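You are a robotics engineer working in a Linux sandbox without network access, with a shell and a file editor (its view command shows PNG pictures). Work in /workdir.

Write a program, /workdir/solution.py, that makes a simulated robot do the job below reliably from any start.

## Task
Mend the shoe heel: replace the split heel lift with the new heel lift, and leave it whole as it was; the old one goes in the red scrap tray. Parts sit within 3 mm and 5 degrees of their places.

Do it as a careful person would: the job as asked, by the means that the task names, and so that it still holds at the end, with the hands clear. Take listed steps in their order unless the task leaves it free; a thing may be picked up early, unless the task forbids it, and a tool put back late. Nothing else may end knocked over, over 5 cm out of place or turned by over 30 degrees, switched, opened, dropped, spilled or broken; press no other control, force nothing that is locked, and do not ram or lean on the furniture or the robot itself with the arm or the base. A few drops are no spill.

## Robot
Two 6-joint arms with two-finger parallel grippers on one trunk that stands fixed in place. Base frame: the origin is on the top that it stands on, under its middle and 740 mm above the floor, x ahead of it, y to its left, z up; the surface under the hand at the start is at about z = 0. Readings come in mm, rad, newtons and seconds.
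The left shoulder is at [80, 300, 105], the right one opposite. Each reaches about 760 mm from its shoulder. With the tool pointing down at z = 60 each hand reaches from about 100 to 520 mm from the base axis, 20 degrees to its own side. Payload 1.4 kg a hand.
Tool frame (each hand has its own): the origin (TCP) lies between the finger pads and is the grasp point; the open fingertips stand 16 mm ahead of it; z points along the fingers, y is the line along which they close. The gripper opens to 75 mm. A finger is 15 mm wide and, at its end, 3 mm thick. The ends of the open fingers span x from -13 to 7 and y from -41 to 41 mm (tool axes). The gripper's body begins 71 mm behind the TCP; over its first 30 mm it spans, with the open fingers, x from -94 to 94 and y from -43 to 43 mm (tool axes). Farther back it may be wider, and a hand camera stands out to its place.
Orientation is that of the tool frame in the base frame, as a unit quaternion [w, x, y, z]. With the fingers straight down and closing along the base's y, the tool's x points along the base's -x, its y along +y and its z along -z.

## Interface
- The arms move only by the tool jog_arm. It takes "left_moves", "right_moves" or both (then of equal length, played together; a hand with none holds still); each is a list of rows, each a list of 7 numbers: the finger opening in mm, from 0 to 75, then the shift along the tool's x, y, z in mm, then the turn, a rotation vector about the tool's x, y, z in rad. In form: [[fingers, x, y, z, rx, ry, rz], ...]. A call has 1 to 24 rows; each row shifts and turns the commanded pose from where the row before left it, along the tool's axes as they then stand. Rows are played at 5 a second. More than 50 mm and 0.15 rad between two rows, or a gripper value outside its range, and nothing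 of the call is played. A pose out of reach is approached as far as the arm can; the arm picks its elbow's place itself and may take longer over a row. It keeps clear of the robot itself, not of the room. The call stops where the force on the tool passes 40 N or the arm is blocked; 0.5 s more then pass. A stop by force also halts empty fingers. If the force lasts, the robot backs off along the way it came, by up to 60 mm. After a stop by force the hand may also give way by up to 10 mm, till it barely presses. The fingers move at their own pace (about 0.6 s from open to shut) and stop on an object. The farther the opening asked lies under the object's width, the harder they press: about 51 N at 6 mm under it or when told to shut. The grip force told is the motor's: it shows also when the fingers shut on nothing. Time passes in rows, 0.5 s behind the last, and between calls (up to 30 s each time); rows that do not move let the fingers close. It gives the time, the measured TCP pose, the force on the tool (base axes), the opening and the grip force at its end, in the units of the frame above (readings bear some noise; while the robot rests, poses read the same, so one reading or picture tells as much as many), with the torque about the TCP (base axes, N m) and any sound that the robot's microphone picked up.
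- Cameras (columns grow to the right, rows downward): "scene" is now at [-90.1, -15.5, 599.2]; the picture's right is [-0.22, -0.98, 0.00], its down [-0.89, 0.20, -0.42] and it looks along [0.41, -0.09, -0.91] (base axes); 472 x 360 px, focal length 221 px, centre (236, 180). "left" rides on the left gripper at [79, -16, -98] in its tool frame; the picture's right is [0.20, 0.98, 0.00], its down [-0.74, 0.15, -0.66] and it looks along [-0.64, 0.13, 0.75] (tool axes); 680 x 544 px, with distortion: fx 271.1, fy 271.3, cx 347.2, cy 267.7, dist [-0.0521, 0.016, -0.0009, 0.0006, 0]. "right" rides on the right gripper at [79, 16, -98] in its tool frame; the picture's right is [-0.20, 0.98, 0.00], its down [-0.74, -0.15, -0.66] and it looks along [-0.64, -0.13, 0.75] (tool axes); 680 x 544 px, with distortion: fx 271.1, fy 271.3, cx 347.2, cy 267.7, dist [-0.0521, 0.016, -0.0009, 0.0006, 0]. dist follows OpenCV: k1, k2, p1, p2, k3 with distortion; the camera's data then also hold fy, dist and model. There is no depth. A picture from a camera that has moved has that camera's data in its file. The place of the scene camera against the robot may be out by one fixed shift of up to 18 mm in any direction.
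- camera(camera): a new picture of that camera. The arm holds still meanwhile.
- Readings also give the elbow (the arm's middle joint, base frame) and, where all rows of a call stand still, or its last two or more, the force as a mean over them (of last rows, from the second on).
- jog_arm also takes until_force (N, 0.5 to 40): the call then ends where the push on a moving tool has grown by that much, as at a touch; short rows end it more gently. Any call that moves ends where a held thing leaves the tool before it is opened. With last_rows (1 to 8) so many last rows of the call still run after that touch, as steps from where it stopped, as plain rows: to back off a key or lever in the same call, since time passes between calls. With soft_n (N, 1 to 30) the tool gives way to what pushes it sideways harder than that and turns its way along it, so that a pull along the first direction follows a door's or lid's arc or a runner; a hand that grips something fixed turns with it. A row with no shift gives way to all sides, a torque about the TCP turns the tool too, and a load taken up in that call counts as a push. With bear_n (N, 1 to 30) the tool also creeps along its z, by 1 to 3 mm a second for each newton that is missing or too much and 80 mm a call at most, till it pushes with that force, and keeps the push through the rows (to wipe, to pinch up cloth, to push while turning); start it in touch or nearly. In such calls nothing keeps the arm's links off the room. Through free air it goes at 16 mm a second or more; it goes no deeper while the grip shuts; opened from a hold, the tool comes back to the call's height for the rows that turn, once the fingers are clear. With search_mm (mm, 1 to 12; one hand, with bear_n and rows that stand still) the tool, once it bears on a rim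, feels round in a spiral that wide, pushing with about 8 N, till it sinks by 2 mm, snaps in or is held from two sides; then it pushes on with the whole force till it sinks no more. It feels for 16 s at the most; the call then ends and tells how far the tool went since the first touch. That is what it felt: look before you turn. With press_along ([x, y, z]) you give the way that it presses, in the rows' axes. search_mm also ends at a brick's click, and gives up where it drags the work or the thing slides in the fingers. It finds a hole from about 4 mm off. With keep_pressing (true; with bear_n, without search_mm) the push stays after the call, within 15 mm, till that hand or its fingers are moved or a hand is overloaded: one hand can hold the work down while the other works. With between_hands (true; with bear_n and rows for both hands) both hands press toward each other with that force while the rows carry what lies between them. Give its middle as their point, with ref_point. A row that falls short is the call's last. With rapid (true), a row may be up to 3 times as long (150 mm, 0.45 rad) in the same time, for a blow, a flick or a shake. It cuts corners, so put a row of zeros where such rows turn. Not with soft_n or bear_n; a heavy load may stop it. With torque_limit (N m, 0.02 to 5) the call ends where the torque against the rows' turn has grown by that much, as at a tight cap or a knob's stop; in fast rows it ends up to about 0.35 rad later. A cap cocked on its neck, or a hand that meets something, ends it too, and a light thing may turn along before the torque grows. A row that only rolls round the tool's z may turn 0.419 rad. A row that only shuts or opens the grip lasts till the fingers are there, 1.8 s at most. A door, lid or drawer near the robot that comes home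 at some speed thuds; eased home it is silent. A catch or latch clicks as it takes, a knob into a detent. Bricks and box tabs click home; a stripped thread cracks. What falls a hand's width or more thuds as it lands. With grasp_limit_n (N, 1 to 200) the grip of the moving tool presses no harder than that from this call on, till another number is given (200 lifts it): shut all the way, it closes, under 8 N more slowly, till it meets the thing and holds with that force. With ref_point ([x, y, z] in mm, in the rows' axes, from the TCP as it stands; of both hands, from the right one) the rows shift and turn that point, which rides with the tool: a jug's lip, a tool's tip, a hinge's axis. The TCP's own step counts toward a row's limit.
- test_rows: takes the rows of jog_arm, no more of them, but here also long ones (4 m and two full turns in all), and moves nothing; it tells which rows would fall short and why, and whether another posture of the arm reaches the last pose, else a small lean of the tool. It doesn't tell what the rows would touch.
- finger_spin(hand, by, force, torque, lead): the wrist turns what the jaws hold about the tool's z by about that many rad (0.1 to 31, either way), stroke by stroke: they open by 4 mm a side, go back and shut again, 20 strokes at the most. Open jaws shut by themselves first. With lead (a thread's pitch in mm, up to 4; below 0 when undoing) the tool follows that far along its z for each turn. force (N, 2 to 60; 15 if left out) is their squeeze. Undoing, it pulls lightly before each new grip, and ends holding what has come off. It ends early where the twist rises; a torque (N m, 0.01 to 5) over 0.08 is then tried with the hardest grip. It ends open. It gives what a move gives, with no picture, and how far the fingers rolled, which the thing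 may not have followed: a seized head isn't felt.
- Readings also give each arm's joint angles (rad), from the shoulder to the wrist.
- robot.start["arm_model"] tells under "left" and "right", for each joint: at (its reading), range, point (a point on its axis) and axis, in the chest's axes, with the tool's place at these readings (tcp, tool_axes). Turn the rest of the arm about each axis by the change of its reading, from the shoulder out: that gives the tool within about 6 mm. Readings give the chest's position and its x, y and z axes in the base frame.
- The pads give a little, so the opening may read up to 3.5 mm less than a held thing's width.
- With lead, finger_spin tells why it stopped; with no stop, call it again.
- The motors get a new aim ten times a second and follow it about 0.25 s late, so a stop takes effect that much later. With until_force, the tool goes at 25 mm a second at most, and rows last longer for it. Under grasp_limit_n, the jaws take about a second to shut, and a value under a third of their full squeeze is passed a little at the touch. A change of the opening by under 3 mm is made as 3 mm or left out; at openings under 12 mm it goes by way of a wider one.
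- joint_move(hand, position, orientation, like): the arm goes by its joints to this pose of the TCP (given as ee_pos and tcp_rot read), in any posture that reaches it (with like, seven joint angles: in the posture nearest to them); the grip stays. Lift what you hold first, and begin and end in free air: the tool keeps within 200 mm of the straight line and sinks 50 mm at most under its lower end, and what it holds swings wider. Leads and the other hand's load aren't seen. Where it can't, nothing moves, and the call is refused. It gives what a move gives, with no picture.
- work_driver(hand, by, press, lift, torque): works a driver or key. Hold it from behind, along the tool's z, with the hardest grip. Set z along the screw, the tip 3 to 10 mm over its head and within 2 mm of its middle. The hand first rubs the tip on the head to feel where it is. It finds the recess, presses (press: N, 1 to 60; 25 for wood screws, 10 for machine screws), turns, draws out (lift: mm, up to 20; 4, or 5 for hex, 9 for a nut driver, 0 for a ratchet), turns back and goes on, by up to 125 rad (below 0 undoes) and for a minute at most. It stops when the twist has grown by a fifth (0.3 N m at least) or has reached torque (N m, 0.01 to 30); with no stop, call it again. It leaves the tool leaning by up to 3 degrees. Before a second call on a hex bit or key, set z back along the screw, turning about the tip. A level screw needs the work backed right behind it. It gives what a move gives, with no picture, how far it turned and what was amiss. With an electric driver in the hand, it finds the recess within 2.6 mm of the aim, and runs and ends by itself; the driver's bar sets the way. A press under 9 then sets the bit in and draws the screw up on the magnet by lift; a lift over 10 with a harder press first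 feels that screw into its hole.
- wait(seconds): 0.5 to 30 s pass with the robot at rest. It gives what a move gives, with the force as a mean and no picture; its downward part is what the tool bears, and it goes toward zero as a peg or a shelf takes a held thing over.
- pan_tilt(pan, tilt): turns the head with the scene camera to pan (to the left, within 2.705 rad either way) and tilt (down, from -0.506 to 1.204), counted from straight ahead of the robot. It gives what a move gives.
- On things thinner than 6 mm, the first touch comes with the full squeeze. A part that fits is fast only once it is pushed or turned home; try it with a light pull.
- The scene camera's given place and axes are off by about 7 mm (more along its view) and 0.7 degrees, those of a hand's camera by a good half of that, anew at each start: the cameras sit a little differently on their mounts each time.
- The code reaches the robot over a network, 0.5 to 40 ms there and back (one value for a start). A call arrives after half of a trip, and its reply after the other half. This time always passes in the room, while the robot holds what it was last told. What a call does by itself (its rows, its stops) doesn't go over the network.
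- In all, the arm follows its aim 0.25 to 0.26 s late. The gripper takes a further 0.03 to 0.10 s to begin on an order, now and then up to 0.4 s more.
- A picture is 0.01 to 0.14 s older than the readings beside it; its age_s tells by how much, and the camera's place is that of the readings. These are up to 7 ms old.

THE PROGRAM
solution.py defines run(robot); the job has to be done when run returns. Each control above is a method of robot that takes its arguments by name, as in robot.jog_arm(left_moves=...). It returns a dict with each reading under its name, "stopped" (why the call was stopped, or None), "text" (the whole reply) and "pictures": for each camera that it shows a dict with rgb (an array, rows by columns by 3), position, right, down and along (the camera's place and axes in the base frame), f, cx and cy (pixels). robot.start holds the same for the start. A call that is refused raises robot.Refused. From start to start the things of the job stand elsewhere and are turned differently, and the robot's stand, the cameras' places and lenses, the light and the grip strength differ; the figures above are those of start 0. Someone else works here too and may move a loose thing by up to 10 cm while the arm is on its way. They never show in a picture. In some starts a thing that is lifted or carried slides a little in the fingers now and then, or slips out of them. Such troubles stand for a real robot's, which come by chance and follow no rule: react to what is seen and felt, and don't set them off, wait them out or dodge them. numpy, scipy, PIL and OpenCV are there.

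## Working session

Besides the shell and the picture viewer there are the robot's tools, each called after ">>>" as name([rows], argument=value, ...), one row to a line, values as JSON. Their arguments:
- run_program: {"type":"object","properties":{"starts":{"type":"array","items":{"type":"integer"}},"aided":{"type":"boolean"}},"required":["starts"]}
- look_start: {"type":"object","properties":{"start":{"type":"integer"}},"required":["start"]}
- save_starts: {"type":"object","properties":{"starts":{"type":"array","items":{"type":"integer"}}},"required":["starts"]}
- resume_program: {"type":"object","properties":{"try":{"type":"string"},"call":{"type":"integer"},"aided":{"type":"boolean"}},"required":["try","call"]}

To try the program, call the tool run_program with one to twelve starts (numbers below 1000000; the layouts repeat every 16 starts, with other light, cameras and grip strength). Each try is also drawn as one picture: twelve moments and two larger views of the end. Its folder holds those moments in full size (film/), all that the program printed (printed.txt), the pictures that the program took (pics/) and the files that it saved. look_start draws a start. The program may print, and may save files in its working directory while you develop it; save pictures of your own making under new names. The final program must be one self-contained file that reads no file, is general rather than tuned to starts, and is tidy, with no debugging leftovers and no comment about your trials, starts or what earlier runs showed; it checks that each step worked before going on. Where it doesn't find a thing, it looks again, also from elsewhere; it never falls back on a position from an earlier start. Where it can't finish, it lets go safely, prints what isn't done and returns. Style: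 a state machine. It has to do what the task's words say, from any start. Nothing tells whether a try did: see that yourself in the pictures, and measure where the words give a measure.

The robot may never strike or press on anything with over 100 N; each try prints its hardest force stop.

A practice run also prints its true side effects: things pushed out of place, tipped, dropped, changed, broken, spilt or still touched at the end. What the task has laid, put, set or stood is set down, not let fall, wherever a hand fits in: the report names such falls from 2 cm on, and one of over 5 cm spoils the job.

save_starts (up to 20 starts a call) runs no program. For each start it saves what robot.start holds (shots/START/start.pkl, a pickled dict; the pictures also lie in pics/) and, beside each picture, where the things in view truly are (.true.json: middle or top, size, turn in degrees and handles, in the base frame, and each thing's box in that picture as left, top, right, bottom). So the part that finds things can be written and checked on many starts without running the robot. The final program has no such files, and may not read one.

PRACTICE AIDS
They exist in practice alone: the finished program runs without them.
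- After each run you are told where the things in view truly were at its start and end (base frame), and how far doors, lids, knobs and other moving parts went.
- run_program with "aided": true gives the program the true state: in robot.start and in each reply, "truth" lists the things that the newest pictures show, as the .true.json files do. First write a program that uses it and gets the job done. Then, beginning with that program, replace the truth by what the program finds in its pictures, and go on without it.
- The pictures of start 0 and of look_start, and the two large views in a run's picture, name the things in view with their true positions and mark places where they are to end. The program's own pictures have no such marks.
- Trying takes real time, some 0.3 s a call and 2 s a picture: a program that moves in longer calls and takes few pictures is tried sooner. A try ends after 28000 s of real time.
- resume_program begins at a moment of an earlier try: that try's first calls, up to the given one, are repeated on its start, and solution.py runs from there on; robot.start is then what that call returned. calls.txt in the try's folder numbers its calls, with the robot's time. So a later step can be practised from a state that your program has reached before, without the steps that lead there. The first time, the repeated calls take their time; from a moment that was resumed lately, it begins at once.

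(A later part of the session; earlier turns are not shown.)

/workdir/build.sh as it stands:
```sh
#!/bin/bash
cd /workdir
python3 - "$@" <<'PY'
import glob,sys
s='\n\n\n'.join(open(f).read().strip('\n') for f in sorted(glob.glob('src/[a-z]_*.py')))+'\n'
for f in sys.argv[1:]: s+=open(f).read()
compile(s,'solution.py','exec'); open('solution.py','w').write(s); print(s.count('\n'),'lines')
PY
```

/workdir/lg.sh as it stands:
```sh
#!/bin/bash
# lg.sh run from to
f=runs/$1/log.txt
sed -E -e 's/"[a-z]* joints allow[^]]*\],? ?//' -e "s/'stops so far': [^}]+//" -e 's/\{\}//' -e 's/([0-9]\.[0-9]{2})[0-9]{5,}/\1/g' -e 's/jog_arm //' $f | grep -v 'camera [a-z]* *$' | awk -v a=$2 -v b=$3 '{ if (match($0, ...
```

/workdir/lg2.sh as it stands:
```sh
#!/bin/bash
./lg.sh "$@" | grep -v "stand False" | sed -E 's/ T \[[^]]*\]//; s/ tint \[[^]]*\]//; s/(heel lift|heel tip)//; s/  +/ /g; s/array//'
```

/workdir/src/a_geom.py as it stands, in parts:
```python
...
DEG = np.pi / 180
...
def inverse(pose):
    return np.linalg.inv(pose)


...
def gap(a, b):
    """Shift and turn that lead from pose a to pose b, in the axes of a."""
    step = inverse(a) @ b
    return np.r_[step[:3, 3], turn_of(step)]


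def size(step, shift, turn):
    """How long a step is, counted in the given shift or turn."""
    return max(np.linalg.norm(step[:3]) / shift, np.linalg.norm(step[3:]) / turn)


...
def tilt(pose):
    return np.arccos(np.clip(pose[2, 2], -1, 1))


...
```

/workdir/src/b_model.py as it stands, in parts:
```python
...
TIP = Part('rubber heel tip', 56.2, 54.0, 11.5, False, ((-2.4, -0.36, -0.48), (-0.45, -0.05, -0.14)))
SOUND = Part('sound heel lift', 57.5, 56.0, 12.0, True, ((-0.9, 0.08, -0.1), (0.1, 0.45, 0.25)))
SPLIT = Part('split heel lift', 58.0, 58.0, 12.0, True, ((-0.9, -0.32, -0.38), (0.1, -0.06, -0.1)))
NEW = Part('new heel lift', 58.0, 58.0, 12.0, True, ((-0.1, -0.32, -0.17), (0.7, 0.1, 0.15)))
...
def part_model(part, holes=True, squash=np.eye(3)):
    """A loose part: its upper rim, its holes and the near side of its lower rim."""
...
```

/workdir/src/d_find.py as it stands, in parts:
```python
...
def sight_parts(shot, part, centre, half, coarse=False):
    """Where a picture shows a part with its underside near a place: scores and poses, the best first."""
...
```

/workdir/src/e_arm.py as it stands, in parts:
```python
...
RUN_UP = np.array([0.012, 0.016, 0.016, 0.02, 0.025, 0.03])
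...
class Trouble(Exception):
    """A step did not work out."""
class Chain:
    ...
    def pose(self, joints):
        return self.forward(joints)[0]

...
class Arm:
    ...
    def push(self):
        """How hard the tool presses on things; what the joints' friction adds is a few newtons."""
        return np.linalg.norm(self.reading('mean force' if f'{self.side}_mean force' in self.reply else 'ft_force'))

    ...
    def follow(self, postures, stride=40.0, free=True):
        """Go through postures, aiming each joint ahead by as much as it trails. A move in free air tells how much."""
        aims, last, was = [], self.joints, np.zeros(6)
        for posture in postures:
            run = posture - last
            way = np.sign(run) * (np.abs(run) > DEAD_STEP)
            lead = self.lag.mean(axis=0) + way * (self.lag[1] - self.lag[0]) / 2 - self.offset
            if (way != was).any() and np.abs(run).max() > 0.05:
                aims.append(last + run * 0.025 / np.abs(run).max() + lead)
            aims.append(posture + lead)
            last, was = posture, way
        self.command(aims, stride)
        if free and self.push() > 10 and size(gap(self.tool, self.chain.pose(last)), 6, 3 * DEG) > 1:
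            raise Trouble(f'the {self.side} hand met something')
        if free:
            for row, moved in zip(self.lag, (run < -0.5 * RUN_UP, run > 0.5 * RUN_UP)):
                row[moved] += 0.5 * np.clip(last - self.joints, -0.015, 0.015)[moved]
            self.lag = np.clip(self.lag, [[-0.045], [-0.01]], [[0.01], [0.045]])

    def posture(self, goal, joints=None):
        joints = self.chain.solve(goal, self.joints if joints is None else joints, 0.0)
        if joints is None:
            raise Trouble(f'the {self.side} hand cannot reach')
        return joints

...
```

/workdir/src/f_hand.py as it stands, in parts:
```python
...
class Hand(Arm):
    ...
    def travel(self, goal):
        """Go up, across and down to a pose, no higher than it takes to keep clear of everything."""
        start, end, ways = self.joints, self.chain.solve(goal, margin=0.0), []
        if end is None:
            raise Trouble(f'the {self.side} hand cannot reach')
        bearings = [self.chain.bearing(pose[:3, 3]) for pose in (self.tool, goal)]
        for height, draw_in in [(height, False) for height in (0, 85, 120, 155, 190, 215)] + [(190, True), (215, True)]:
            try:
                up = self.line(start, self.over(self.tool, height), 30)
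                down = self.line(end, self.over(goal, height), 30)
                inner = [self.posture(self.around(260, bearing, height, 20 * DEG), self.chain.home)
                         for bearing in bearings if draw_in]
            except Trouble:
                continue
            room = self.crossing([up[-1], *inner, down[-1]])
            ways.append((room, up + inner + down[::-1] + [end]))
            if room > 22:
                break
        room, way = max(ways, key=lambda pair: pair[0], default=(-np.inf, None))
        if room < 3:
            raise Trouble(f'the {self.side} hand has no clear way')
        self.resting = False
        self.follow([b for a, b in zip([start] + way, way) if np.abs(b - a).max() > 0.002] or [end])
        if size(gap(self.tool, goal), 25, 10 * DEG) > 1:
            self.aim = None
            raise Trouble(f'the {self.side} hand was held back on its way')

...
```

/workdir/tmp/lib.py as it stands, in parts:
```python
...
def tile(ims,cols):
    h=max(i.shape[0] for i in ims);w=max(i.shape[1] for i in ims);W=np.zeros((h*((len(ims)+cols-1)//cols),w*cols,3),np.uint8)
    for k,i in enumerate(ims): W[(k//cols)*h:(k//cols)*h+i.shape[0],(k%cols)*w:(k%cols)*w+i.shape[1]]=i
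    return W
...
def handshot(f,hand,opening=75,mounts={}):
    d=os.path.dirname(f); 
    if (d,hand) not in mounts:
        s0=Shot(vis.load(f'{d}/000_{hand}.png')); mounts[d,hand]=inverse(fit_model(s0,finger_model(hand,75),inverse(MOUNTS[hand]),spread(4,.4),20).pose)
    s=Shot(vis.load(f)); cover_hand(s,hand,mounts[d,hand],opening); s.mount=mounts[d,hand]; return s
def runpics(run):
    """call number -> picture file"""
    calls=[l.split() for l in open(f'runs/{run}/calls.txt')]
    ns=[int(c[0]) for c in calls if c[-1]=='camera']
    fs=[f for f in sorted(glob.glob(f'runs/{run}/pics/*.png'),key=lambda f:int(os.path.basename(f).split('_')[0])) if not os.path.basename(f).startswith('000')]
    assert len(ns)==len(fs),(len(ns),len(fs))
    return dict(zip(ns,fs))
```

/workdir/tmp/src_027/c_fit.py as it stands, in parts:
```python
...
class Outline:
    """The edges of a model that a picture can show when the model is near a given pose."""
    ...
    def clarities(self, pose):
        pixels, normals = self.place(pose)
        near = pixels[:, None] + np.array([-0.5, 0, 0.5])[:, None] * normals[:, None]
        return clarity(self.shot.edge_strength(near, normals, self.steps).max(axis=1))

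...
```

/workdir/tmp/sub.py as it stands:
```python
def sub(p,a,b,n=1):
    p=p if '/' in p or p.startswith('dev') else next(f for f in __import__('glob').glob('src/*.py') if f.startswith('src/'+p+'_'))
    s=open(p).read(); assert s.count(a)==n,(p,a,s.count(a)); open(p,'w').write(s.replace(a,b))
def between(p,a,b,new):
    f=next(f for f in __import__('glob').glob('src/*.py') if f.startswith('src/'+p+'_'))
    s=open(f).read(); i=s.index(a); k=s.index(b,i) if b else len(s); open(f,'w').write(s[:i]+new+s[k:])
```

```bash
cd /workdir && cat > tmp/t.py <<'E'
exec(open('tmp/sub.py').read())
between('e','        if free and self.push() > 10','    def posture','''        if not free:
            return
        if size(gap(self.tool, self.chain.pose(last)), 6, 3 * DEG) > 1:
            self.aim = None
            if self.push() > 10:
                raise Trouble(f'the {self.side} hand met something')
        for row, moved in zip(self.lag, (run < -0.5 * RUN_UP, run > 0.5 * RUN_UP)):
            row[moved] += 0.5 * np.clip(last - self.joints, -0.015, 0.015)[moved]
        self.lag = np.clip(self.lag, [[-0.045], [-0.01]], [[0.01], [0.045]])

''')
sub('f','''        if size(gap(self.tool, goal), 25, 10 * DEG) > 1:
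            self.aim = None
''','''        if size(gap(self.tool, goal), 25, 10 * DEG) > 1:
''')
E
python3 - < tmp/t.py; grep -n "self.aim" src/*.py; ./build.sh dev_hook.py
```

```text
src/e_arm.py:77:        self.aim = None
src/e_arm.py:116:        self.aim = aim
src/e_arm.py:126:            self.aim = None
src/e_arm.py:131:        if self.aim is None:
src/e_arm.py:133:        steps, start = [], self.chain.solve(self.aim, self.motors, -1)
src/e_arm.py:139:                steps.append(gap(self.aim, pose))
src/e_arm.py:140:                self.aim = pose
src/e_arm.py:161:            self.aim = None
src/f_hand.py:185:            part, self.held, self.aim = self.held, None, None
src/f_hand.py:212:        self.aim = None
1615 lines
```

>>> run_program(starts=[50,53,54,55,56,58,59,60,61,66,67,76])

```text
start 50: the program ran to its end; ended at 334 s after 238 calls; force stops 0; side effects: none; picture: runs/030_start50/film.png
truly, at the start (base frame, mm): new heel lift middle [195.0, 198.0, 6.0], turned 155.0 degrees; sound heel lift middle [250.0, 71.0, 120.0], turned -90.0 degrees; rubber heel tip middle [250.0, 70.0, 132.0], turned -90.0 degrees; split heel lift middle [250.0, 71.0, 108.0], turned -90.0 degrees; red scrap tray top [320.0, -300.0, 4.0], turned -90.0 degrees; red scrap tray middle [320.0, -300.0, 15.0], turned -90.0 degrees; narrow heel lift middle [312.0, 350.0, 22.0], turned 0.0 degrees; lift board middle [310.0, 300.0, 8.0], turned -90.0 degrees; leaflet middle [607.0, 388.0, 133.0], turned -104.0 degrees; mended loafer middle [578.0, -387.0, 44.0], turned -82.0 degrees; mended loafer middle [682.0, -373.0, 44.0], turned -82.0 degrees
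truly, at the end (base frame, mm): new heel lift middle [249.0, 71.0, 108.0], turned -90.0 degrees; sound heel lift middle [250.0, 70.0, 120.0], turned -90.0 degrees; rubber heel tip middle [250.0, 70.0, 132.0], turned -90.0 degrees; split heel lift middle [315.0, -302.0, 10.0], turned 179.0 degrees; red scrap tray top [320.0, -300.0, 4.0], turned -90.0 degrees; narrow heel lift middle [311.0, 350.0, 22.0], turned 0.0 degrees
put_on: the sound heel lift slipped out of the fingers
The heel is mended and the split lift lies in the tray.
survey:rubber#0 take_off:rubber#10 park:rubber#26 take_off:sound#35 park:sound#47 take_off:split#56 scrap:split#76 pick_up:new#89 park:new#101 pick_up:new#110 put_on:new#121 pick_up:sound#139 put_on:sound#153! recover:sound#154 search:sound#157 pick_up:sound#164 put_on:sound#175 pick_up:rubber#192 put_on:rubber#204 press_home:#220 finish:#234

start 53: the program ran to its end; ended at 286 s after 202 calls; force stops 0; side effects: none; picture: runs/030_start53/film.png
truly, at the start (base frame, mm): new heel lift middle [246.0, 182.0, 16.0], turned 16.0 degrees; sound heel lift middle [150.0, 21.0, 120.0], turned -90.0 degrees; rubber heel tip middle [150.0, 20.0, 132.0], turned -90.0 degrees; split heel lift middle [150.0, 21.0, 108.0], turned -90.0 degrees; red scrap tray top [220.0, -350.0, 4.0], turned -90.0 degrees; narrow heel lift middle [196.0, 294.0, 22.0], turned 6.0 degrees; lift board middle [199.0, 245.0, 8.0], turned -84.0 degrees; leaflet middle [475.0, 347.0, 133.0], turned -96.0 degrees; mended loafer middle [478.0, -437.0, 44.0], turned -82.0 degrees; red scrap tray middle [220.0, -350.0, 15.0], turned -90.0 degrees; mended loafer middle [582.0, -423.0, 44.0], turned -82.0 degrees
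truly, at the end (base frame, mm): new heel lift middle [151.0, 21.0, 108.0], turned -90.0 degrees; sound heel lift middle [150.0, 21.0, 120.0], turned -90.0 degrees; rubber heel tip middle [150.0, 20.0, 132.0], turned -88.0 degrees; split heel lift middle [220.0, -358.0, 10.0], turned -158.0 degrees; red scrap tray top [220.0, -350.0, 4.0], turned -90.0 degrees; narrow heel lift middle [194.0, 298.0, 22.0], turned 6.0 degrees; red scrap tray middle [220.0, -350.0, 15.0], turned -90.0 degrees; lift board middle [198.0, 248.0, 8.0], turned -84.0 degrees
The heel is mended and the split lift lies in the tray.
survey:rubber#0 take_off:rubber#10 park:rubber#24 take_off:sound#34 park:sound#47 take_off:split#56 scrap:split#72 pick_up:new#87 put_on:new#99 pick_up:sound#119 put_on:sound#131 pick_up:rubber#146 put_on:rubber#158 press_home:#175 finish:#198

start 54: the program ran to its end; ended at 345 s after 244 calls; force stops 0; side effects: none; picture: runs/030_start54/film.png
truly, at the start (base frame, mm): new heel lift middle [371.0, 175.0, 10.0], turned 174.0 degrees; sound heel lift middle [200.0, 21.0, 120.0], turned -90.0 degrees; rubber heel tip middle [200.0, 20.0, 132.0], turned -90.0 degrees; split heel lift middle [200.0, 21.0, 108.0], turned -90.0 degrees; red scrap tray top [270.0, -350.0, 4.0], turned -90.0 degrees; red scrap tray middle [270.0, -350.0, 15.0], turned -90.0 degrees; narrow heel lift middle [252.0, 200.0, 22.0], turned 36.0 degrees; leaflet middle [569.0, 178.0, 133.0], turned -82.0 degrees; lift board middle [281.0, 159.0, 8.0], turned -54.0 degrees; mended loafer middle [528.0, -437.0, 44.0], turned -82.0 degrees; mended loafer middle [632.0, -423.0, 44.0], turned -82.0 degrees
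truly, at the end (base frame, mm): new heel lift middle [200.0, 21.0, 108.0], turned -90.0 degrees; sound heel lift middle [200.0, 21.0, 120.0], turned -90.0 degrees; rubber heel tip middle [200.0, 20.0, 132.0], turned -90.0 degrees; split heel lift middle [268.0, -353.0, 10.0], turned 165.0 degrees; red scrap tray top [270.0, -350.0, 4.0], turned -90.0 degrees; red scrap tray middle [270.0, -350.0, 15.0], turned -90.0 degrees
pick_up: the new heel lift slipped out of the fingers
The heel is mended and the split lift lies in the tray.
survey:rubber#0 take_off:rubber#10 park:rubber#27 take_off:sound#36 park:sound#49 take_off:split#58 scrap:split#73 pick_up:new#86! recover:new#97 search:new#100 pick_up:new#107 park:new#124 pick_up:new#134 put_on:new#145 pick_up:sound#161 put_on:sound#173 pick_up:rubber#190 put_on:rubber#204 press_home:#226 finish:#240

start 55: the program ran to its end; ended at 269 s after 195 calls; force stops 0; side effects: none; picture: runs/030_start55/film.png
truly, at the start (base frame, mm): new heel lift middle [261.0, 258.0, 6.0], turned -68.0 degrees; sound heel lift middle [200.0, 71.0, 120.0], turned -90.0 degrees; rubber heel tip middle [200.0, 70.0, 132.0], turned -90.0 degrees; split heel lift middle [200.0, 71.0, 108.0], turned -90.0 degrees; red scrap tray top [270.0, -300.0, 4.0], turned -90.0 degrees; leaflet middle [541.0, 242.0, 133.0], turned -87.0 degrees; red scrap tray middle [270.0, -300.0, 15.0], turned -90.0 degrees; mended loafer middle [528.0, -387.0, 44.0], turned -82.0 degrees; narrow heel lift middle [239.0, 384.0, 22.0], turned -33.0 degrees; lift board middle [211.0, 343.0, 8.0], turned -123.0 degrees; mended loafer middle [632.0, -373.0, 44.0], turned -82.0 degrees
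truly, at the end (base frame, mm): new heel lift middle [200.0, 71.0, 108.0], turned -90.0 degrees; sound heel lift middle [200.0, 71.0, 120.0], turned -90.0 degrees; rubber heel tip middle [200.0, 70.0, 132.0], turned -89.0 degrees; split heel lift middle [264.0, -303.0, 10.0], turned 177.0 degrees; red scrap tray top [270.0, -300.0, 4.0], turned -90.0 degrees; narrow heel lift middle [239.0, 384.0, 22.0], turned -33.0 degrees; lift board middle [211.0, 343.0, 8.0], turned -123.0 degrees; red scrap tray middle [270.0, -300.0, 15.0], turned -90.0 degrees
The heel is mended and the split lift lies in the tray.
survey:rubber#0 take_off:rubber#10 park:rubber#27 take_off:sound#36 park:sound#50 take_off:split#59 scrap:split#77 pick_up:new#89 put_on:new#103 pick_up:sound#120 put_on:sound#132 pick_up:rubber#149 put_on:rubber#161 press_home:#177 finish:#191

start 56: the program ran to its end; ended at 398 s after 251 calls; force stops 0; side effects: none; picture: runs/030_start56/film.png
truly, at the start (base frame, mm): new heel lift middle [171.0, 220.0, 12.0], turned 117.0 degrees; sound heel lift middle [250.0, 171.0, 120.0], turned -90.0 degrees; rubber heel tip middle [250.0, 170.0, 132.0], turned -90.0 degrees; split heel lift middle [250.0, 171.0, 108.0], turned -90.0 degrees; red scrap tray top [320.0, -200.0, 4.0], turned -90.0 degrees; leaflet middle [551.0, 323.0, 133.0], turned -109.0 degrees; red scrap tray middle [320.0, -200.0, 15.0], turned -90.0 degrees; lift board middle [310.0, 400.0, 8.0], turned -90.0 degrees; narrow heel lift middle [312.0, 450.0, 22.0], turned 0.0 degrees; mended loafer middle [578.0, -287.0, 44.0], turned -82.0 degrees; mended loafer middle [682.0, -273.0, 44.0], turned -82.0 degrees
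truly, at the end (base frame, mm): new heel lift middle [250.0, 171.0, 108.0], turned -90.0 degrees; sound heel lift middle [250.0, 171.0, 120.0], turned -90.0 degrees; rubber heel tip middle [250.0, 170.0, 132.0], turned -90.0 degrees; split heel lift middle [333.0, -197.0, 10.0], turned -162.0 degrees; red scrap tray top [320.0, -200.0, 4.0], turned -90.0 degrees; narrow heel lift middle [312.0, 450.0, 22.0], turned 0.0 degrees; lift board middle [310.0, 400.0, 8.0], turned -90.0 degrees
The heel is mended and the split lift lies in the tray.
survey:rubber#0 take_off:rubber#10 park:rubber#22 take_off:sound#32 park:sound#44 take_off:split#53 scrap:split#71 pick_up:new#86 draw_out:new#90 pick_up:new#105 draw_out:new#110 pick_up:new#120 park:new#131 pick_up:new#141 put_on:new#154 pick_up:sound#174 put_on:sound#188 pick_up:rubber#205 put_on:rubber#217 press_home:#233 finish:#247

start 58: the program ran to its end; ended at 310 s after 225 calls; force stops 0; side effects: none; picture: runs/030_start58/film.png
truly, at the start (base frame, mm): new heel lift middle [403.0, 280.0, 6.0], turned -179.0 degrees; sound heel lift middle [250.0, 71.0, 120.0], turned -90.0 degrees; rubber heel tip middle [250.0, 70.0, 132.0], turned -90.0 degrees; split heel lift middle [250.0, 71.0, 108.0], turned -90.0 degrees; red scrap tray top [320.0, -300.0, 4.0], turned -90.0 degrees; red scrap tray middle [320.0, -300.0, 15.0], turned -90.0 degrees; narrow heel lift middle [312.0, 350.0, 22.0], turned 0.0 degrees; lift board middle [310.0, 300.0, 8.0], turned -90.0 degrees; leaflet middle [568.0, 348.0, 133.0], turned -96.0 degrees; mended loafer middle [578.0, -387.0, 44.0], turned -82.0 degrees; mended loafer middle [682.0, -373.0, 44.0], turned -82.0 degrees
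truly, at the end (base frame, mm): new heel lift middle [249.0, 71.0, 108.0], turned -90.0 degrees; sound heel lift middle [250.0, 71.0, 120.0], turned -90.0 degrees; rubber heel tip middle [250.0, 70.0, 132.0], turned -90.0 degrees; split heel lift middle [320.0, -305.0, 10.0], turned 180.0 degrees; red scrap tray top [320.0, -300.0, 4.0], turned -90.0 degrees; narrow heel lift middle [312.0, 350.0, 22.0], turned 0.0 degrees
The heel is mended and the split lift lies in the tray.
survey:rubber#0 take_off:rubber#10 park:rubber#24 take_off:sound#34 park:sound#46 take_off:split#56 scrap:split#78 pick_up:new#91 park:new#103 pick_up:new#112 put_on:new#123 pick_up:sound#143 put_on:sound#159 pick_up:rubber#176 put_on:rubber#188 press_home:#208 finish:#221

start 59: the program ran to its end; ended at 1437 s after 814 calls; force stops 0; side effects: none; picture: runs/030_start59/film.png
truly, at the start (base frame, mm): new heel lift middle [343.0, 168.0, 11.0], turned -6.0 degrees; sound heel lift middle [250.0, 71.0, 120.0], turned -90.0 degrees; rubber heel tip middle [250.0, 70.0, 132.0], turned -90.0 degrees; split heel lift middle [250.0, 71.0, 108.0], turned -90.0 degrees; red scrap tray top [320.0, -300.0, 4.0], turned -90.0 degrees; red scrap tray middle [320.0, -300.0, 15.0], turned -90.0 degrees; narrow heel lift middle [307.0, 344.0, 22.0], turned -6.0 degrees; lift board middle [300.0, 294.0, 8.0], turned -96.0 degrees; leaflet middle [550.0, 328.0, 133.0], turned -86.0 degrees; mended loafer middle [578.0, -387.0, 44.0], turned -82.0 degrees; mended loafer middle [682.0, -373.0, 44.0], turned -82.0 degrees
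truly, at the end (base frame, mm): new heel lift middle [250.0, 71.0, 108.0], turned -90.0 degrees; split heel lift middle [326.0, -304.0, 10.0], turned 178.0 degrees; red scrap tray top [320.0, -300.0, 4.0], turned -90.0 degrees; narrow heel lift middle [307.0, 344.0, 22.0], turned -6.0 degrees; lift board middle [300.0, 294.0, 8.0], turned -96.0 degrees
take_off: the rubber heel tip slipped out of the fingers
search: the sound heel lift is nowhere to be seen
search: the sound heel lift is nowhere to be seen
Not done: put the sound heel lift on; put the rubber heel tip on; press the tip home; check the mended heel.
survey:rubber#0 take_off:rubber#10! recover:sound#22 take_off:sound#25 park:sound#36 take_off:split#45 scrap:split#67 pick_up:new#79 put_on:new#93 pick_up:sound#108 search:sound#111 pick_up:sound#134 search:sound#136 pick_up:sound#158 search:sound#160 pick_up:sound#182 search:sound#184 pick_up:sound#204 search:sound#206 pick_up:sound#226 search:sound#228 pick_up:sound#250 search:sound#253 pick_up:sound#275 search:sound#277 pick_up:sound#299 search:sound#301 pick_up:sound#323 search:sound#325 pick_up:sound#347 search:sound#349! recover:sound#413 search:sound#416! recover:sound#472 search:sound#475 pick_up:sound#490 search:sound#492 pick_up:sound#514 search:sound#516 pick_up:sound#538 search:sound#540 pick_up:sound#562 search:sound#564 pick_up:sound#586 search:sound#588 pick_up:sound#610 search:sound#612 pick_up:sound#635 search:sound#637 pick_up:sound#659 search:sound#661 pick_up:sound#684 search:sound#686 pick_up:sound#709 search:sound#711 pick_up:sound#733 search:sound#735 pick_up:sound#757 search:sound#759 pick_up:sound#781 search:sound#783 pick_up:sound#805 recover:sound#807 recover:sound#810

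start 60: the program ran to its end; ended at 346 s after 239 calls; force stops 0; side effects: none; picture: runs/030_start60/film.png
truly, at the start (base frame, mm): new heel lift middle [248.0, 52.0, 6.0], turned 112.0 degrees; sound heel lift middle [200.0, -29.0, 120.0], turned -90.0 degrees; rubber heel tip middle [200.0, -30.0, 132.0], turned -90.0 degrees; split heel lift middle [200.0, -29.0, 108.0], turned -90.0 degrees; red scrap tray top [270.0, -400.0, 4.0], turned -90.0 degrees; leaflet middle [526.0, 205.0, 133.0], turned -95.0 degrees; narrow heel lift middle [262.0, 250.0, 22.0], turned 0.0 degrees; lift board middle [260.0, 200.0, 8.0], turned -90.0 degrees; red scrap tray middle [270.0, -400.0, 15.0], turned -90.0 degrees; mended loafer middle [528.0, -487.0, 44.0], turned -82.0 degrees; mended loafer middle [632.0, -473.0, 44.0], turned -82.0 degrees
truly, at the end (base frame, mm): new heel lift middle [200.0, -29.0, 108.0], turned -90.0 degrees; sound heel lift middle [200.0, -29.0, 120.0], turned -90.0 degrees; rubber heel tip middle [200.0, -30.0, 132.0], turned -89.0 degrees; split heel lift middle [270.0, -403.0, 10.0], turned 149.0 degrees; red scrap tray top [270.0, -400.0, 4.0], turned -90.0 degrees; red scrap tray middle [270.0, -400.0, 15.0], turned -90.0 degrees
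The heel is mended and the split lift lies in the tray.
survey:rubber#0 take_off:rubber#10 park:rubber#26 take_off:sound#36 park:sound#48 take_off:split#60 scrap:split#77 pick_up:new#89 park:new#108 pick_up:new#120 put_on:new#139 pick_up:sound#159 put_on:sound#171 pick_up:rubber#189 put_on:rubber#203 press_home:#219 finish:#235

start 61: the program ran to its end; ended at 317 s after 225 calls; force stops 0; side effects: none; picture: runs/030_start61/film.png
truly, at the start (base frame, mm): sound heel lift middle [250.0, 71.0, 120.0], turned -90.0 degrees; rubber heel tip middle [250.0, 70.0, 132.0], turned -90.0 degrees; split heel lift middle [250.0, 71.0, 108.0], turned -90.0 degrees; red scrap tray top [320.0, -300.0, 4.0], turned -90.0 degrees; narrow heel lift middle [312.0, 350.0, 22.0], turned 0.0 degrees; red scrap tray middle [320.0, -300.0, 15.0], turned -90.0 degrees; lift board middle [310.0, 300.0, 8.0], turned -90.0 degrees; leaflet middle [543.0, 341.0, 133.0], turned -88.0 degrees; mended loafer middle [578.0, -387.0, 44.0], turned -82.0 degrees; mended loafer middle [682.0, -373.0, 44.0], turned -82.0 degrees
truly, at the end (base frame, mm): new heel lift middle [250.0, 71.0, 108.0], turned -89.0 degrees; sound heel lift middle [250.0, 71.0, 120.0], turned -89.0 degrees; rubber heel tip middle [250.0, 70.0, 132.0], turned -89.0 degrees; split heel lift middle [321.0, -304.0, 10.0], turned -178.0 degrees; red scrap tray top [320.0, -300.0, 4.0], turned -90.0 degrees; narrow heel lift middle [312.0, 350.0, 22.0], turned 0.0 degrees; lift board middle [310.0, 300.0, 8.0], turned -90.0 degrees
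pick_up: the sound heel lift is not where it was
The heel is mended and the split lift lies in the tray.
survey:rubber#0 take_off:rubber#11 park:rubber#28 take_off:sound#37 park:sound#51 take_off:split#60 scrap:split#84 search:new#97 pick_up:new#105 draw_out:new#107 pick_up:new#117 put_on:new#128 pick_up:sound#144! recover:sound#149 pick_up:sound#152 put_on:sound#163 pick_up:rubber#179 put_on:rubber#191 press_home:#207 finish:#221

start 66: the program ran to its end; ended at 309 s after 219 calls; force stops 0; side effects: none; picture: runs/030_start66/film.png
truly, at the start (base frame, mm): new heel lift middle [195.0, 198.0, 6.0], turned 155.0 degrees; sound heel lift middle [250.0, 71.0, 120.0], turned -90.0 degrees; rubber heel tip middle [250.0, 70.0, 132.0], turned -90.0 degrees; split heel lift middle [250.0, 71.0, 108.0], turned -90.0 degrees; red scrap tray top [320.0, -300.0, 4.0], turned -90.0 degrees; red scrap tray middle [320.0, -300.0, 15.0], turned -90.0 degrees; narrow heel lift middle [312.0, 350.0, 22.0], turned 0.0 degrees; lift board middle [310.0, 300.0, 8.0], turned -90.0 degrees; leaflet middle [607.0, 388.0, 133.0], turned -104.0 degrees; mended loafer middle [578.0, -387.0, 44.0], turned -82.0 degrees; mended loafer middle [682.0, -373.0, 44.0], turned -82.0 degrees
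truly, at the end (base frame, mm): new heel lift middle [249.0, 71.0, 108.0], turned -90.0 degrees; sound heel lift middle [250.0, 71.0, 120.0], turned -90.0 degrees; rubber heel tip middle [250.0, 70.0, 132.0], turned -89.0 degrees; split heel lift middle [318.0, -304.0, 10.0], turned 179.0 degrees; red scrap tray top [320.0, -300.0, 4.0], turned -90.0 degrees; narrow heel lift middle [312.0, 350.0, 22.0], turned 0.0 degrees
The heel is mended and the split lift lies in the tray.
survey:rubber#0 take_off:rubber#10 park:rubber#26 take_off:sound#35 park:sound#47 take_off:split#56 scrap:split#78 pick_up:new#91 park:new#103 pick_up:new#113 put_on:new#126 pick_up:sound#147 put_on:sound#161 pick_up:rubber#176 put_on:rubber#188 press_home:#202 finish:#215

start 67: the program ran to its end; ended at 312 s after 221 calls; force stops 0; side effects: none; picture: runs/030_start67/film.png
truly, at the start (base frame, mm): new heel lift middle [187.0, 155.0, 6.0], turned -6.0 degrees; sound heel lift middle [250.0, 71.0, 120.0], turned -90.0 degrees; rubber heel tip middle [250.0, 70.0, 132.0], turned -90.0 degrees; split heel lift middle [250.0, 71.0, 108.0], turned -90.0 degrees; red scrap tray top [320.0, -300.0, 4.0], turned -90.0 degrees; red scrap tray middle [320.0, -300.0, 15.0], turned -90.0 degrees; narrow heel lift middle [312.0, 350.0, 22.0], turned 0.0 degrees; lift board middle [310.0, 300.0, 8.0], turned -90.0 degrees; leaflet middle [588.0, 236.0, 133.0], turned -81.0 degrees; mended loafer middle [578.0, -387.0, 44.0], turned -82.0 degrees; mended loafer middle [682.0, -373.0, 44.0], turned -82.0 degrees
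truly, at the end (base frame, mm): new heel lift middle [249.0, 71.0, 108.0], turned -90.0 degrees; sound heel lift middle [250.0, 71.0, 120.0], turned -90.0 degrees; rubber heel tip middle [250.0, 70.0, 132.0], turned -90.0 degrees; split heel lift middle [319.0, -304.0, 10.0], turned 179.0 degrees; red scrap tray top [320.0, -300.0, 4.0], turned -90.0 degrees; narrow heel lift middle [312.0, 350.0, 22.0], turned 0.0 degrees; lift board middle [310.0, 300.0, 8.0], turned -90.0 degrees
The heel is mended and the split lift lies in the tray.
survey:rubber#0 take_off:rubber#10 park:rubber#25 take_off:sound#34 park:sound#46 take_off:split#55 scrap:split#76 pick_up:new#89 park:new#102 pick_up:new#112 put_on:new#127 pick_up:sound#144 put_on:sound#156 pick_up:rubber#176 put_on:rubber#188 press_home:#204 finish:#217

start 76: the program ran to its end; ended at 332 s after 228 calls; force stops 0; side effects: none; picture: runs/030_start76/film.png
truly, at the start (base frame, mm): new heel lift middle [248.0, 52.0, 6.0], turned 112.0 degrees; sound heel lift middle [200.0, -29.0, 120.0], turned -90.0 degrees; rubber heel tip middle [200.0, -30.0, 132.0], turned -90.0 degrees; split heel lift middle [200.0, -29.0, 108.0], turned -90.0 degrees; red scrap tray top [270.0, -400.0, 4.0], turned -90.0 degrees; leaflet middle [526.0, 205.0, 133.0], turned -95.0 degrees; narrow heel lift middle [262.0, 250.0, 22.0], turned 0.0 degrees; lift board middle [260.0, 200.0, 8.0], turned -90.0 degrees; red scrap tray middle [270.0, -400.0, 15.0], turned -90.0 degrees; mended loafer middle [528.0, -487.0, 44.0], turned -82.0 degrees; mended loafer middle [632.0, -473.0, 44.0], turned -82.0 degrees
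truly, at the end (base frame, mm): new heel lift middle [200.0, -29.0, 108.0], turned -89.0 degrees; sound heel lift middle [200.0, -29.0, 120.0], turned -90.0 degrees; rubber heel tip middle [200.0, -30.0, 132.0], turned -89.0 degrees; split heel lift middle [273.0, -405.0, 10.0], turned 150.0 degrees; red scrap tray top [270.0, -400.0, 4.0], turned -90.0 degrees; red scrap tray middle [270.0, -400.0, 15.0], turned -90.0 degrees
The heel is mended and the split lift lies in the tray.
survey:rubber#0 take_off:rubber#10 park:rubber#26 take_off:sound#36 park:sound#49 take_off:split#61 scrap:split#74 pick_up:new#86 park:new#109 pick_up:new#121 put_on:new#137 pick_up:sound#154 put_on:sound#166 pick_up:rubber#182 put_on:rubber#194 press_home:#209 finish:#224
```

```bash
cd /workdir && ./lg2.sh 030_start59 17 46 | sed -E 's/off \[[^]]*\]//' | cut -c1-170; ./lg2.sh 030_start59 108 160 | grep -E "==|inspect|!!" | cut -c1-170
```

```text
 #18 30.7 left 5 [250.4, 58.7, 147.3] F [1.64, -1.85, 1.29] g 75.0 0.1 
 approach err [ 0.2 -0.9 -0.2]
 stand True 0.95/170 [248.4 71.4 102.8] -91.4  
 #20 32.2 left 3 [249.4, 58.8, 147.3] F [1.92, -2.78, 2.21] g 53.2 52.8 
 #21 34.0 left 6 [249.7, 59.0, 168.2] F [-2.11, 1.81, -2.25] g 53.2 53.4 {'heard': 'pop'}
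 #22 35.6 left 5 [249.8, 59.0, 189.9] F [-1.56, 1.68, -2.11] g 0.0 40.6 {'stopped': 'stopped in row 5 (left hand): the held thing left the tool; the commanded pose is now
 !! Trouble('the rubber slipped out of the fingers') 
== recover sound t=35.6 #22
 #23 36.4 joint_move left 0 [250.0, 59.1, 190.0] F [-0.8, 1.1, 0.0] g 0.0 40.6 
 #24 38.1 left 3 [250.1, 59.1, 190.1] F [-0.31, 0.08, -0.02] g 75.0 0.1 
 #25 39.3 left 3 [250.1, 59.8, 194.3] F [-2.02, 1.65, -2.33] g 75.0 0.1 
== take_off sound t=39.3 #25
 #26 40.4 left 3 [250.1, 59.9, 194.4] F [-1.98, 1.33, -1.89] g 75.0 0.0 
 #27 41.6 left 3 [249.6, 59.8, 195.1] F [1.8, -1.96, 1.53] g 75.0 0.0 
 stand True 0.82/157 0.44/118 [246.5 72.5 102. ] -91.3  
 #29 43.8 left 6 [248.7, 60.1, 157.2] F [1.77, -1.8, 1.37] g 75.0 0.0 
 stand True 0.85/156 [246.3 71.5 102.4] -91.4  
 #31 45.6 left 5 [249.4, 60.8, 135.9] F [1.68, -1.9, 1.2] g 75.0 0.0 
 approach err [0. 2.2 0.2]
 stand True 0.84/154 [246.4 72.2 103.3] -91.2  
 #33 47.1 left 3 [249.4, 59.3, 137.5] F [1.15, -2.43, 1.53] g 55.2 52.9 
 #34 49.3 left 8 [248.9, 60.7, 169.1] F [-2.1, 1.52, -2.5] g 55.2 53.2 
 #35 50.9 left 5 [249.8, 59.2, 188.6] F [-1.47, 2.06, -2.82] g 55.2 53.2 
 held sound 0.56/83 0.66/70 0.71/82 0.62/82 0.57/84 0.49/84 tips [-1.2 -2.5 -6.2] rot [-8.8 -0.6 7.2]
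 stand True 0.87/147 [246.3 72.5 102.2] -91.3  held@stand [ 6.5 2.3 76.4] [ 9.2 -14.8 -6.1]
== park sound t=50.9 #36
 #37 56.6 left 23 [183.4, 561.8, 185.2] F [0.79, 2.52, 1.29] g 55.2 53.2 
 held sound 0.67/83 0.70/68 0.65/74 0.70/82 0.74/83 0.65/83 tips [-6. -4. -6.7] rot [ -9.3 -15. 5.4]
 #39 59.5 left 9 [181.0, 556.0, 51.8] F [0.48, -0.13, 0.62] g 55.0 51.7 
 held sound 0.80/83 0.70/78 0.80/83 0.80/83 0.80/83 0.55/84 tips [-6.3 -2. -2.8] rot [ -0.6 -15.1 2. ]
 #41 61.8 left 6 [185.0, 558.3, 24.2] F [-0.58, -0.71, 4.8] g 55.0 52.0 
 #42 63.4 left 5 [185.2, 558.6, 23.6] F [-0.51, -2.64, 17.1] g 55.0 52.1 
 push (12,) 11.1 lag [ -0. 42. 42. -74. 1. 2.]
 #43 64.5 left 3 [185.5, 558.6, 24.7] F [-0.43, -0.07, 4.76] g 55.0 52.0 
 #44 65.8 left 3 [185.5, 558.6, 24.8] F [0.75, 0.25, 1.48] g 74.9 0.0 
 #45 67.4 left 5 [186.4, 558.4, 60.9] F [0.05, 0.01, -1.49] g 75.0 0.0 
== take_off split t=67.4 #45
 #46 70.2 left 11 [-11.4, 581.4, 185.1] F [0.14, -1.95, -1.68] g 75.0 0.1 
== pick_up sound t=152.9 #108
 inspect sound [180.1 562. 10.5] False 
== search sound t=160.8 #111
 inspect sound [250.1 562. 10.5] False 
 inspect sound [110.1 562. 10.5] False 
 inspect sound [180.1 632. 10.5] False 
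 inspect sound [180.1 492. 10.5] False 
 inspect sound [335.9 49.8 0.6] False 
 inspect sound [318. 140.2 0.6] False 0.58/83 0.43/84 0.29/72 
 inspect sound [333.2 -70.2 0.6] False 0.60/92 0.54/94 0.69/83 
 inspect sound [156. 53.9 0.6] True 0.83/82 0.75/49 0.60/86 0.76/52 [284.3 230.8 4.1]
== pick_up sound t=197.5 #134
 inspect sound [284.3 230.8 4.1] False 0.50/89 0.67/87 
== search sound t=202.8 #136
 inspect sound [354.3 230.8 4.1] False 0.30/78 
 inspect sound [214.3 230.8 4.1] False 0.43/91 0.46/72 0.49/82 0.59/84 
 inspect sound [284.3 300.8 4.1] False 0.63/86 
 inspect sound [284.3 160.8 4.1] False 0.60/82 
 inspect sound [338.5 51.7 -0.1] False 0.48/41 0.52/83 
 inspect sound [322.1 142.4 -0.1] False 0.59/83 0.44/78 
 inspect sound [333.8 -68.2 -0.1] False 0.60/92 0.56/93 
 inspect sound [158.6 58.8 -0.1] True 0.78/82 0.84/82 0.78/90 0.77/63 [291.2 222.4 0.2]
== pick_up sound t=239.7 #158
 inspect sound [291.2 222.4 0.2] False 0.55/85 0.62/86 0.42/84 
== search sound t=244.8 #160
```

View /workdir/runs/030_start59/film.png

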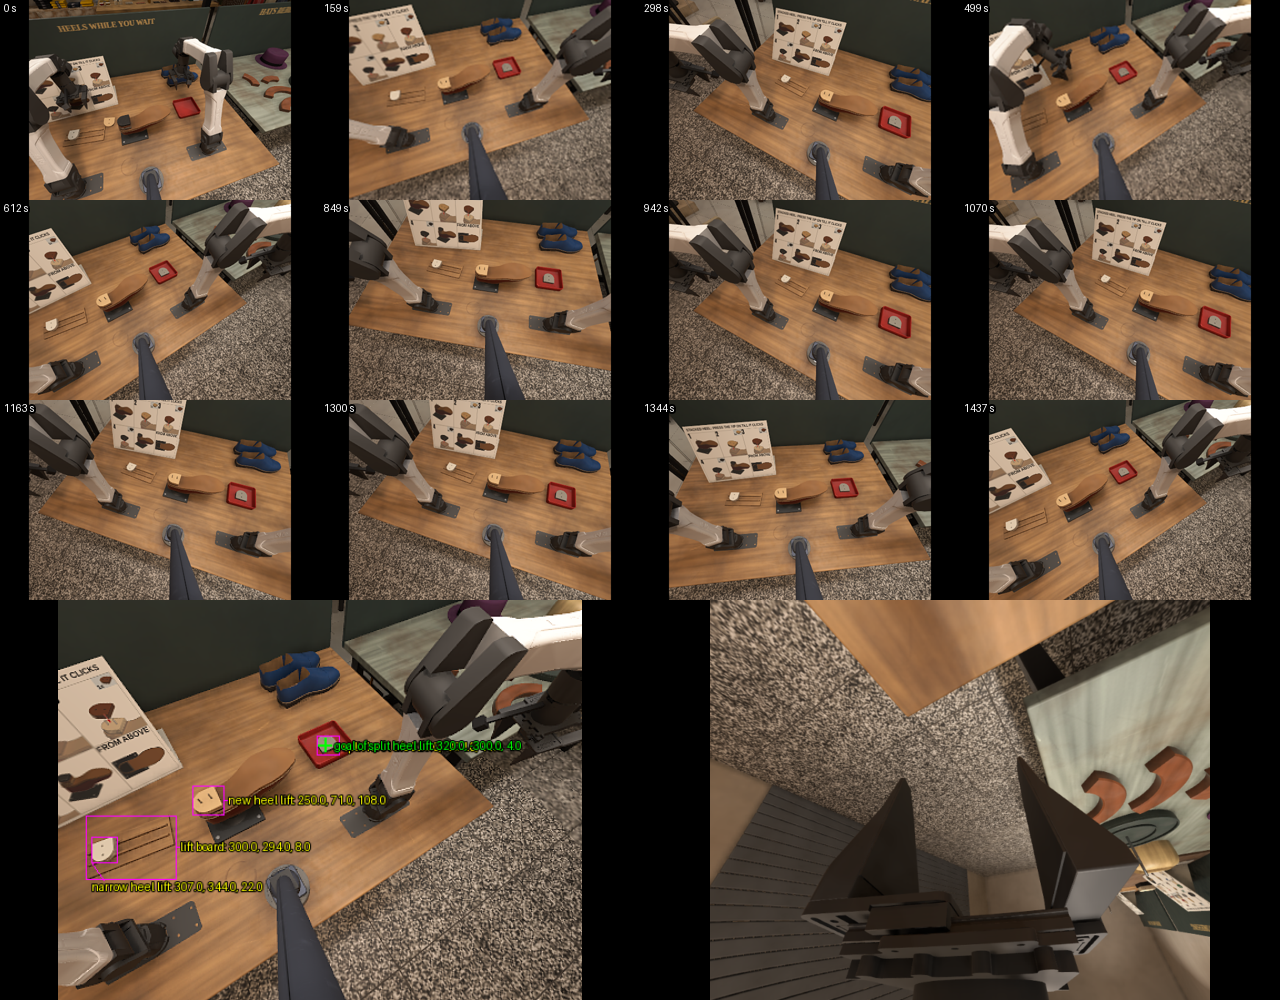

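```bash
cd /workdir && cat > tmp/t.py <<'E'
exec(open('tmp/lib.py').read())
P=runpics('030_start59'); print(list(P)[:30])
ks=[28,32,36,40,110,124]
ks=[min(P,key=lambda c:abs(c-k)) for k in ks]; print(ks)
ims=[cv2.resize(cv2.imread(P[k]),(510,408)) for k in ks]
cv2.imwrite('tmp/a.png',tile(ims,3))
E
python3 - < tmp/t.py
```

```text
[8, 10, 15, 17, 19, 28, 30, 32, 36, 38, 40, 50, 53, 55, 57, 59, 61, 63, 67, 69, 71, 79, 82, 84, 86, 88, 90, 93, 95, 96]
[28, 32, 36, 40, 111, 123]
```

View /workdir/tmp/a.png

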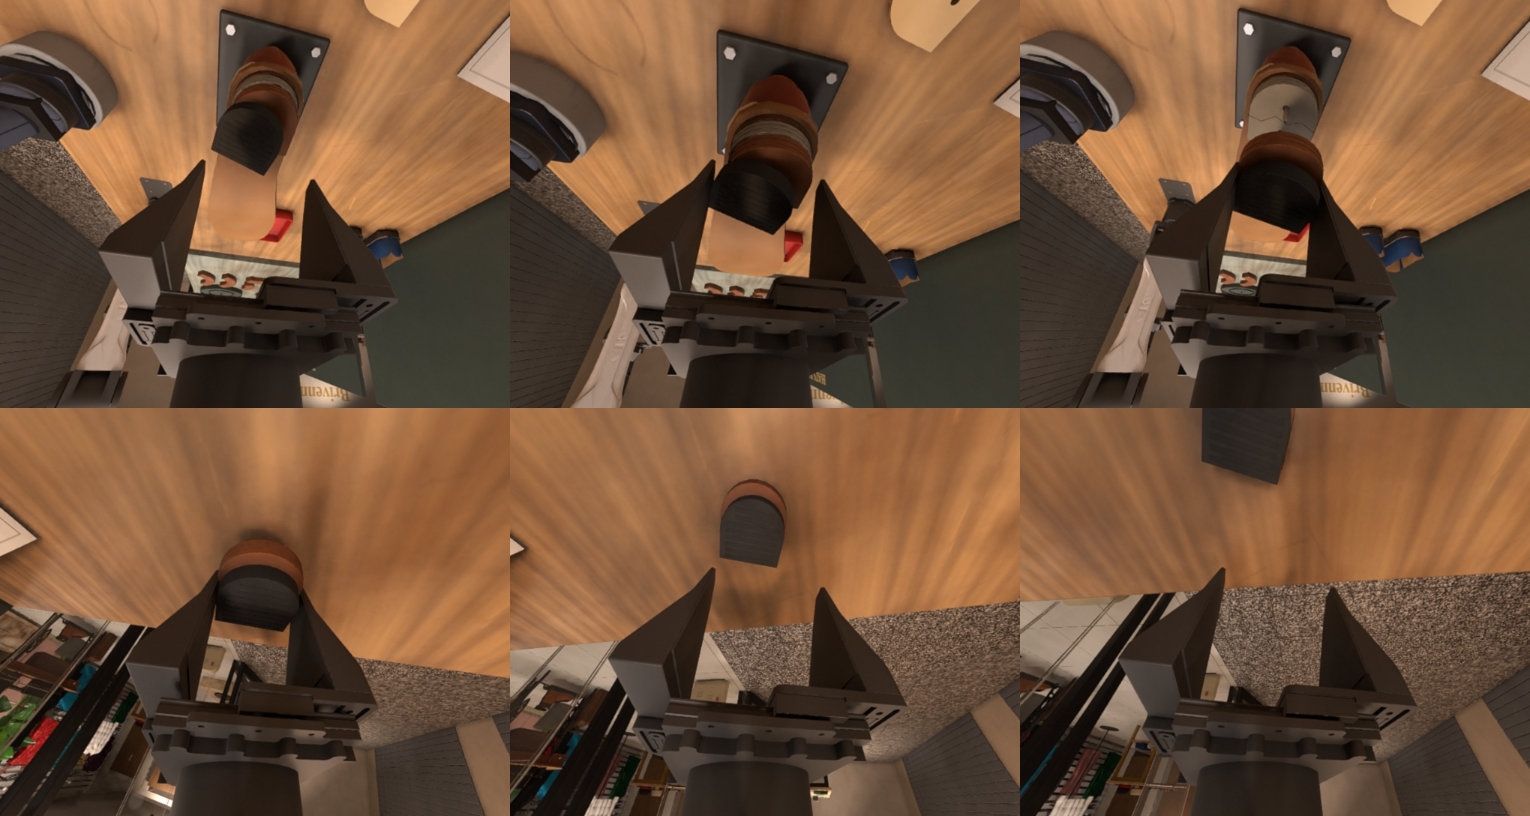

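```bash
cd /workdir && cat > tmp/t.py <<'E'
exec(open('tmp/lib.py').read())
import re
PARTS={'new':NEW,'sound':SOUND,'rubber':TIP,'split':SPLIT}
cases=[]
for f in sorted(glob.glob('runs/02[678]*/log.txt')+glob.glob('runs/030*/log.txt')):
    run=f.split('/')[1]; P=runpics(run); cam=None;k=0
    for l in open(f):
        m=re.match(r'\s+#(\d+) camera (\w+)',l)
        if m: cam=(int(m[1]),m[2])
        m=re.match(r'\s+inspect (\w+) .*?\[([^]]*)\] True (.*)',l)
        if m:
            k+=1
            if k<14: cases.append((run,cam,m[1],np.array(m[2].split(),float),P[cam[0]]))
print(len(cases))
out=[]
for run,cam,name,place,f in cases:
    part=PARTS[name]; s=handshot(f,cam[1]); s.shade=1.0
    found=sight_parts(s,part,place,170)
    if not found: print('none',run,cam,name); continue
    sc,pose=found[0]
    o=Outline(s,part_model(part),inverse(s.pose)@pose); c=o.clarities(inverse(s.pose)@pose); h=o.steps.any(axis=1)
    out.append((run,cam[0],name,round(sc,2),len(c),round(c[h].mean(),2) if h.any() else -1,round(c[~h].mean(),2),round(tilt(pose)/DEG), round(found[1][0],2) if len(found)>1 else 0))
for name in PARTS:
    o=sorted([r for r in out if r[2]==name],key=lambda r:r[3]); print(name,len(o))
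    for r in o[:9]: print('  ',*r)
    print('   lowest holes',sorted(float(r[5]) for r in o)[:12],'second',sorted(float(r[8]) for r in o)[-5:])
E
time python3 - < tmp/t.py
```

```text
188
new 87
   026_start8 134 new 0.89 82 0.99 0.87 2 0.37
   027_start31 107 new 0.9 82 0.99 0.88 2 0.33
   028_start40 129 new 0.9 83 0.99 0.88 2 0.38
   027_start22 112 new 0.91 82 0.99 0.89 1 0.34
   027_start26 103 new 0.91 82 0.99 0.89 3 0.37
   027_start17 118 new 0.92 86 0.99 0.91 1 0.47
   027_start18 107 new 0.92 82 0.99 0.91 2 0.36
   028_start47 106 new 0.92 82 0.99 0.9 3 0.35
   030_start50 92 new 0.92 82 0.99 0.9 3 0.7
   lowest holes [0.99, 0.99, 0.99, 0.99, 0.99, 0.99, 0.99, 0.99, 0.99, 0.99, 0.99, 0.99] second [0.78, 0.8, 0.81, 0.82, 0.98]
sound 58
   030_start59 134 sound 0.71 83 0.15 0.85 4 0
   030_start59 226 sound 0.76 86 0.5 0.82 6 0.73
   030_start59 204 sound 0.78 82 0.48 0.85 4 0
   030_start59 490 sound 0.78 82 0.5 0.85 11 0.16
   030_start59 323 sound 0.8 83 0.43 0.88 11 0
   030_start59 347 sound 0.8 82 0.5 0.87 11 0
   030_start59 514 sound 0.8 86 0.55 0.85 4 0.16
   030_start59 158 sound 0.81 83 0.44 0.9 11 0.72
   030_start59 182 sound 0.81 83 0.47 0.89 11 0.74
   lowest holes [0.15, 0.43, 0.44, 0.44, 0.44, 0.47, 0.48, 0.5, 0.5, 0.5, 0.5, 0.55] second [0.31, 0.41, 0.72, 0.73, 0.74]
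rubber 42
   027_start28 212 rubber 0.95 64 -1 0.95 6 0.49
   026_start8 194 rubber 0.97 68 -1 0.97 1 0
   027_start18 170 rubber 0.97 66 -1 0.97 2 0
   027_start26 172 rubber 0.97 67 -1 0.97 3 0
   027_start31 164 rubber 0.97 67 -1 0.97 2 0
   027_start31 184 rubber 0.97 66 -1 0.97 3 0
   027_start31 186 rubber 0.97 66 -1 0.97 3 0
   028_start35 173 rubber 0.97 67 -1 0.97 2 0
   028_start37 156 rubber 0.97 66 -1 0.97 7 0.69
   lowest holes [-1.0, -1.0, -1.0, -1.0, -1.0, -1.0, -1.0, -1.0, -1.0, -1.0, -1.0, -1.0] second [0.0, 0.47, 0.49, 0.69, 0.79]
split 1
   028_start46 88 split 0.98 82 0.99 0.98 2 0
   lowest holes [0.99] second [0.0]
real	1m3.997s
user	0m54.800s
sys	0m0.742s
```

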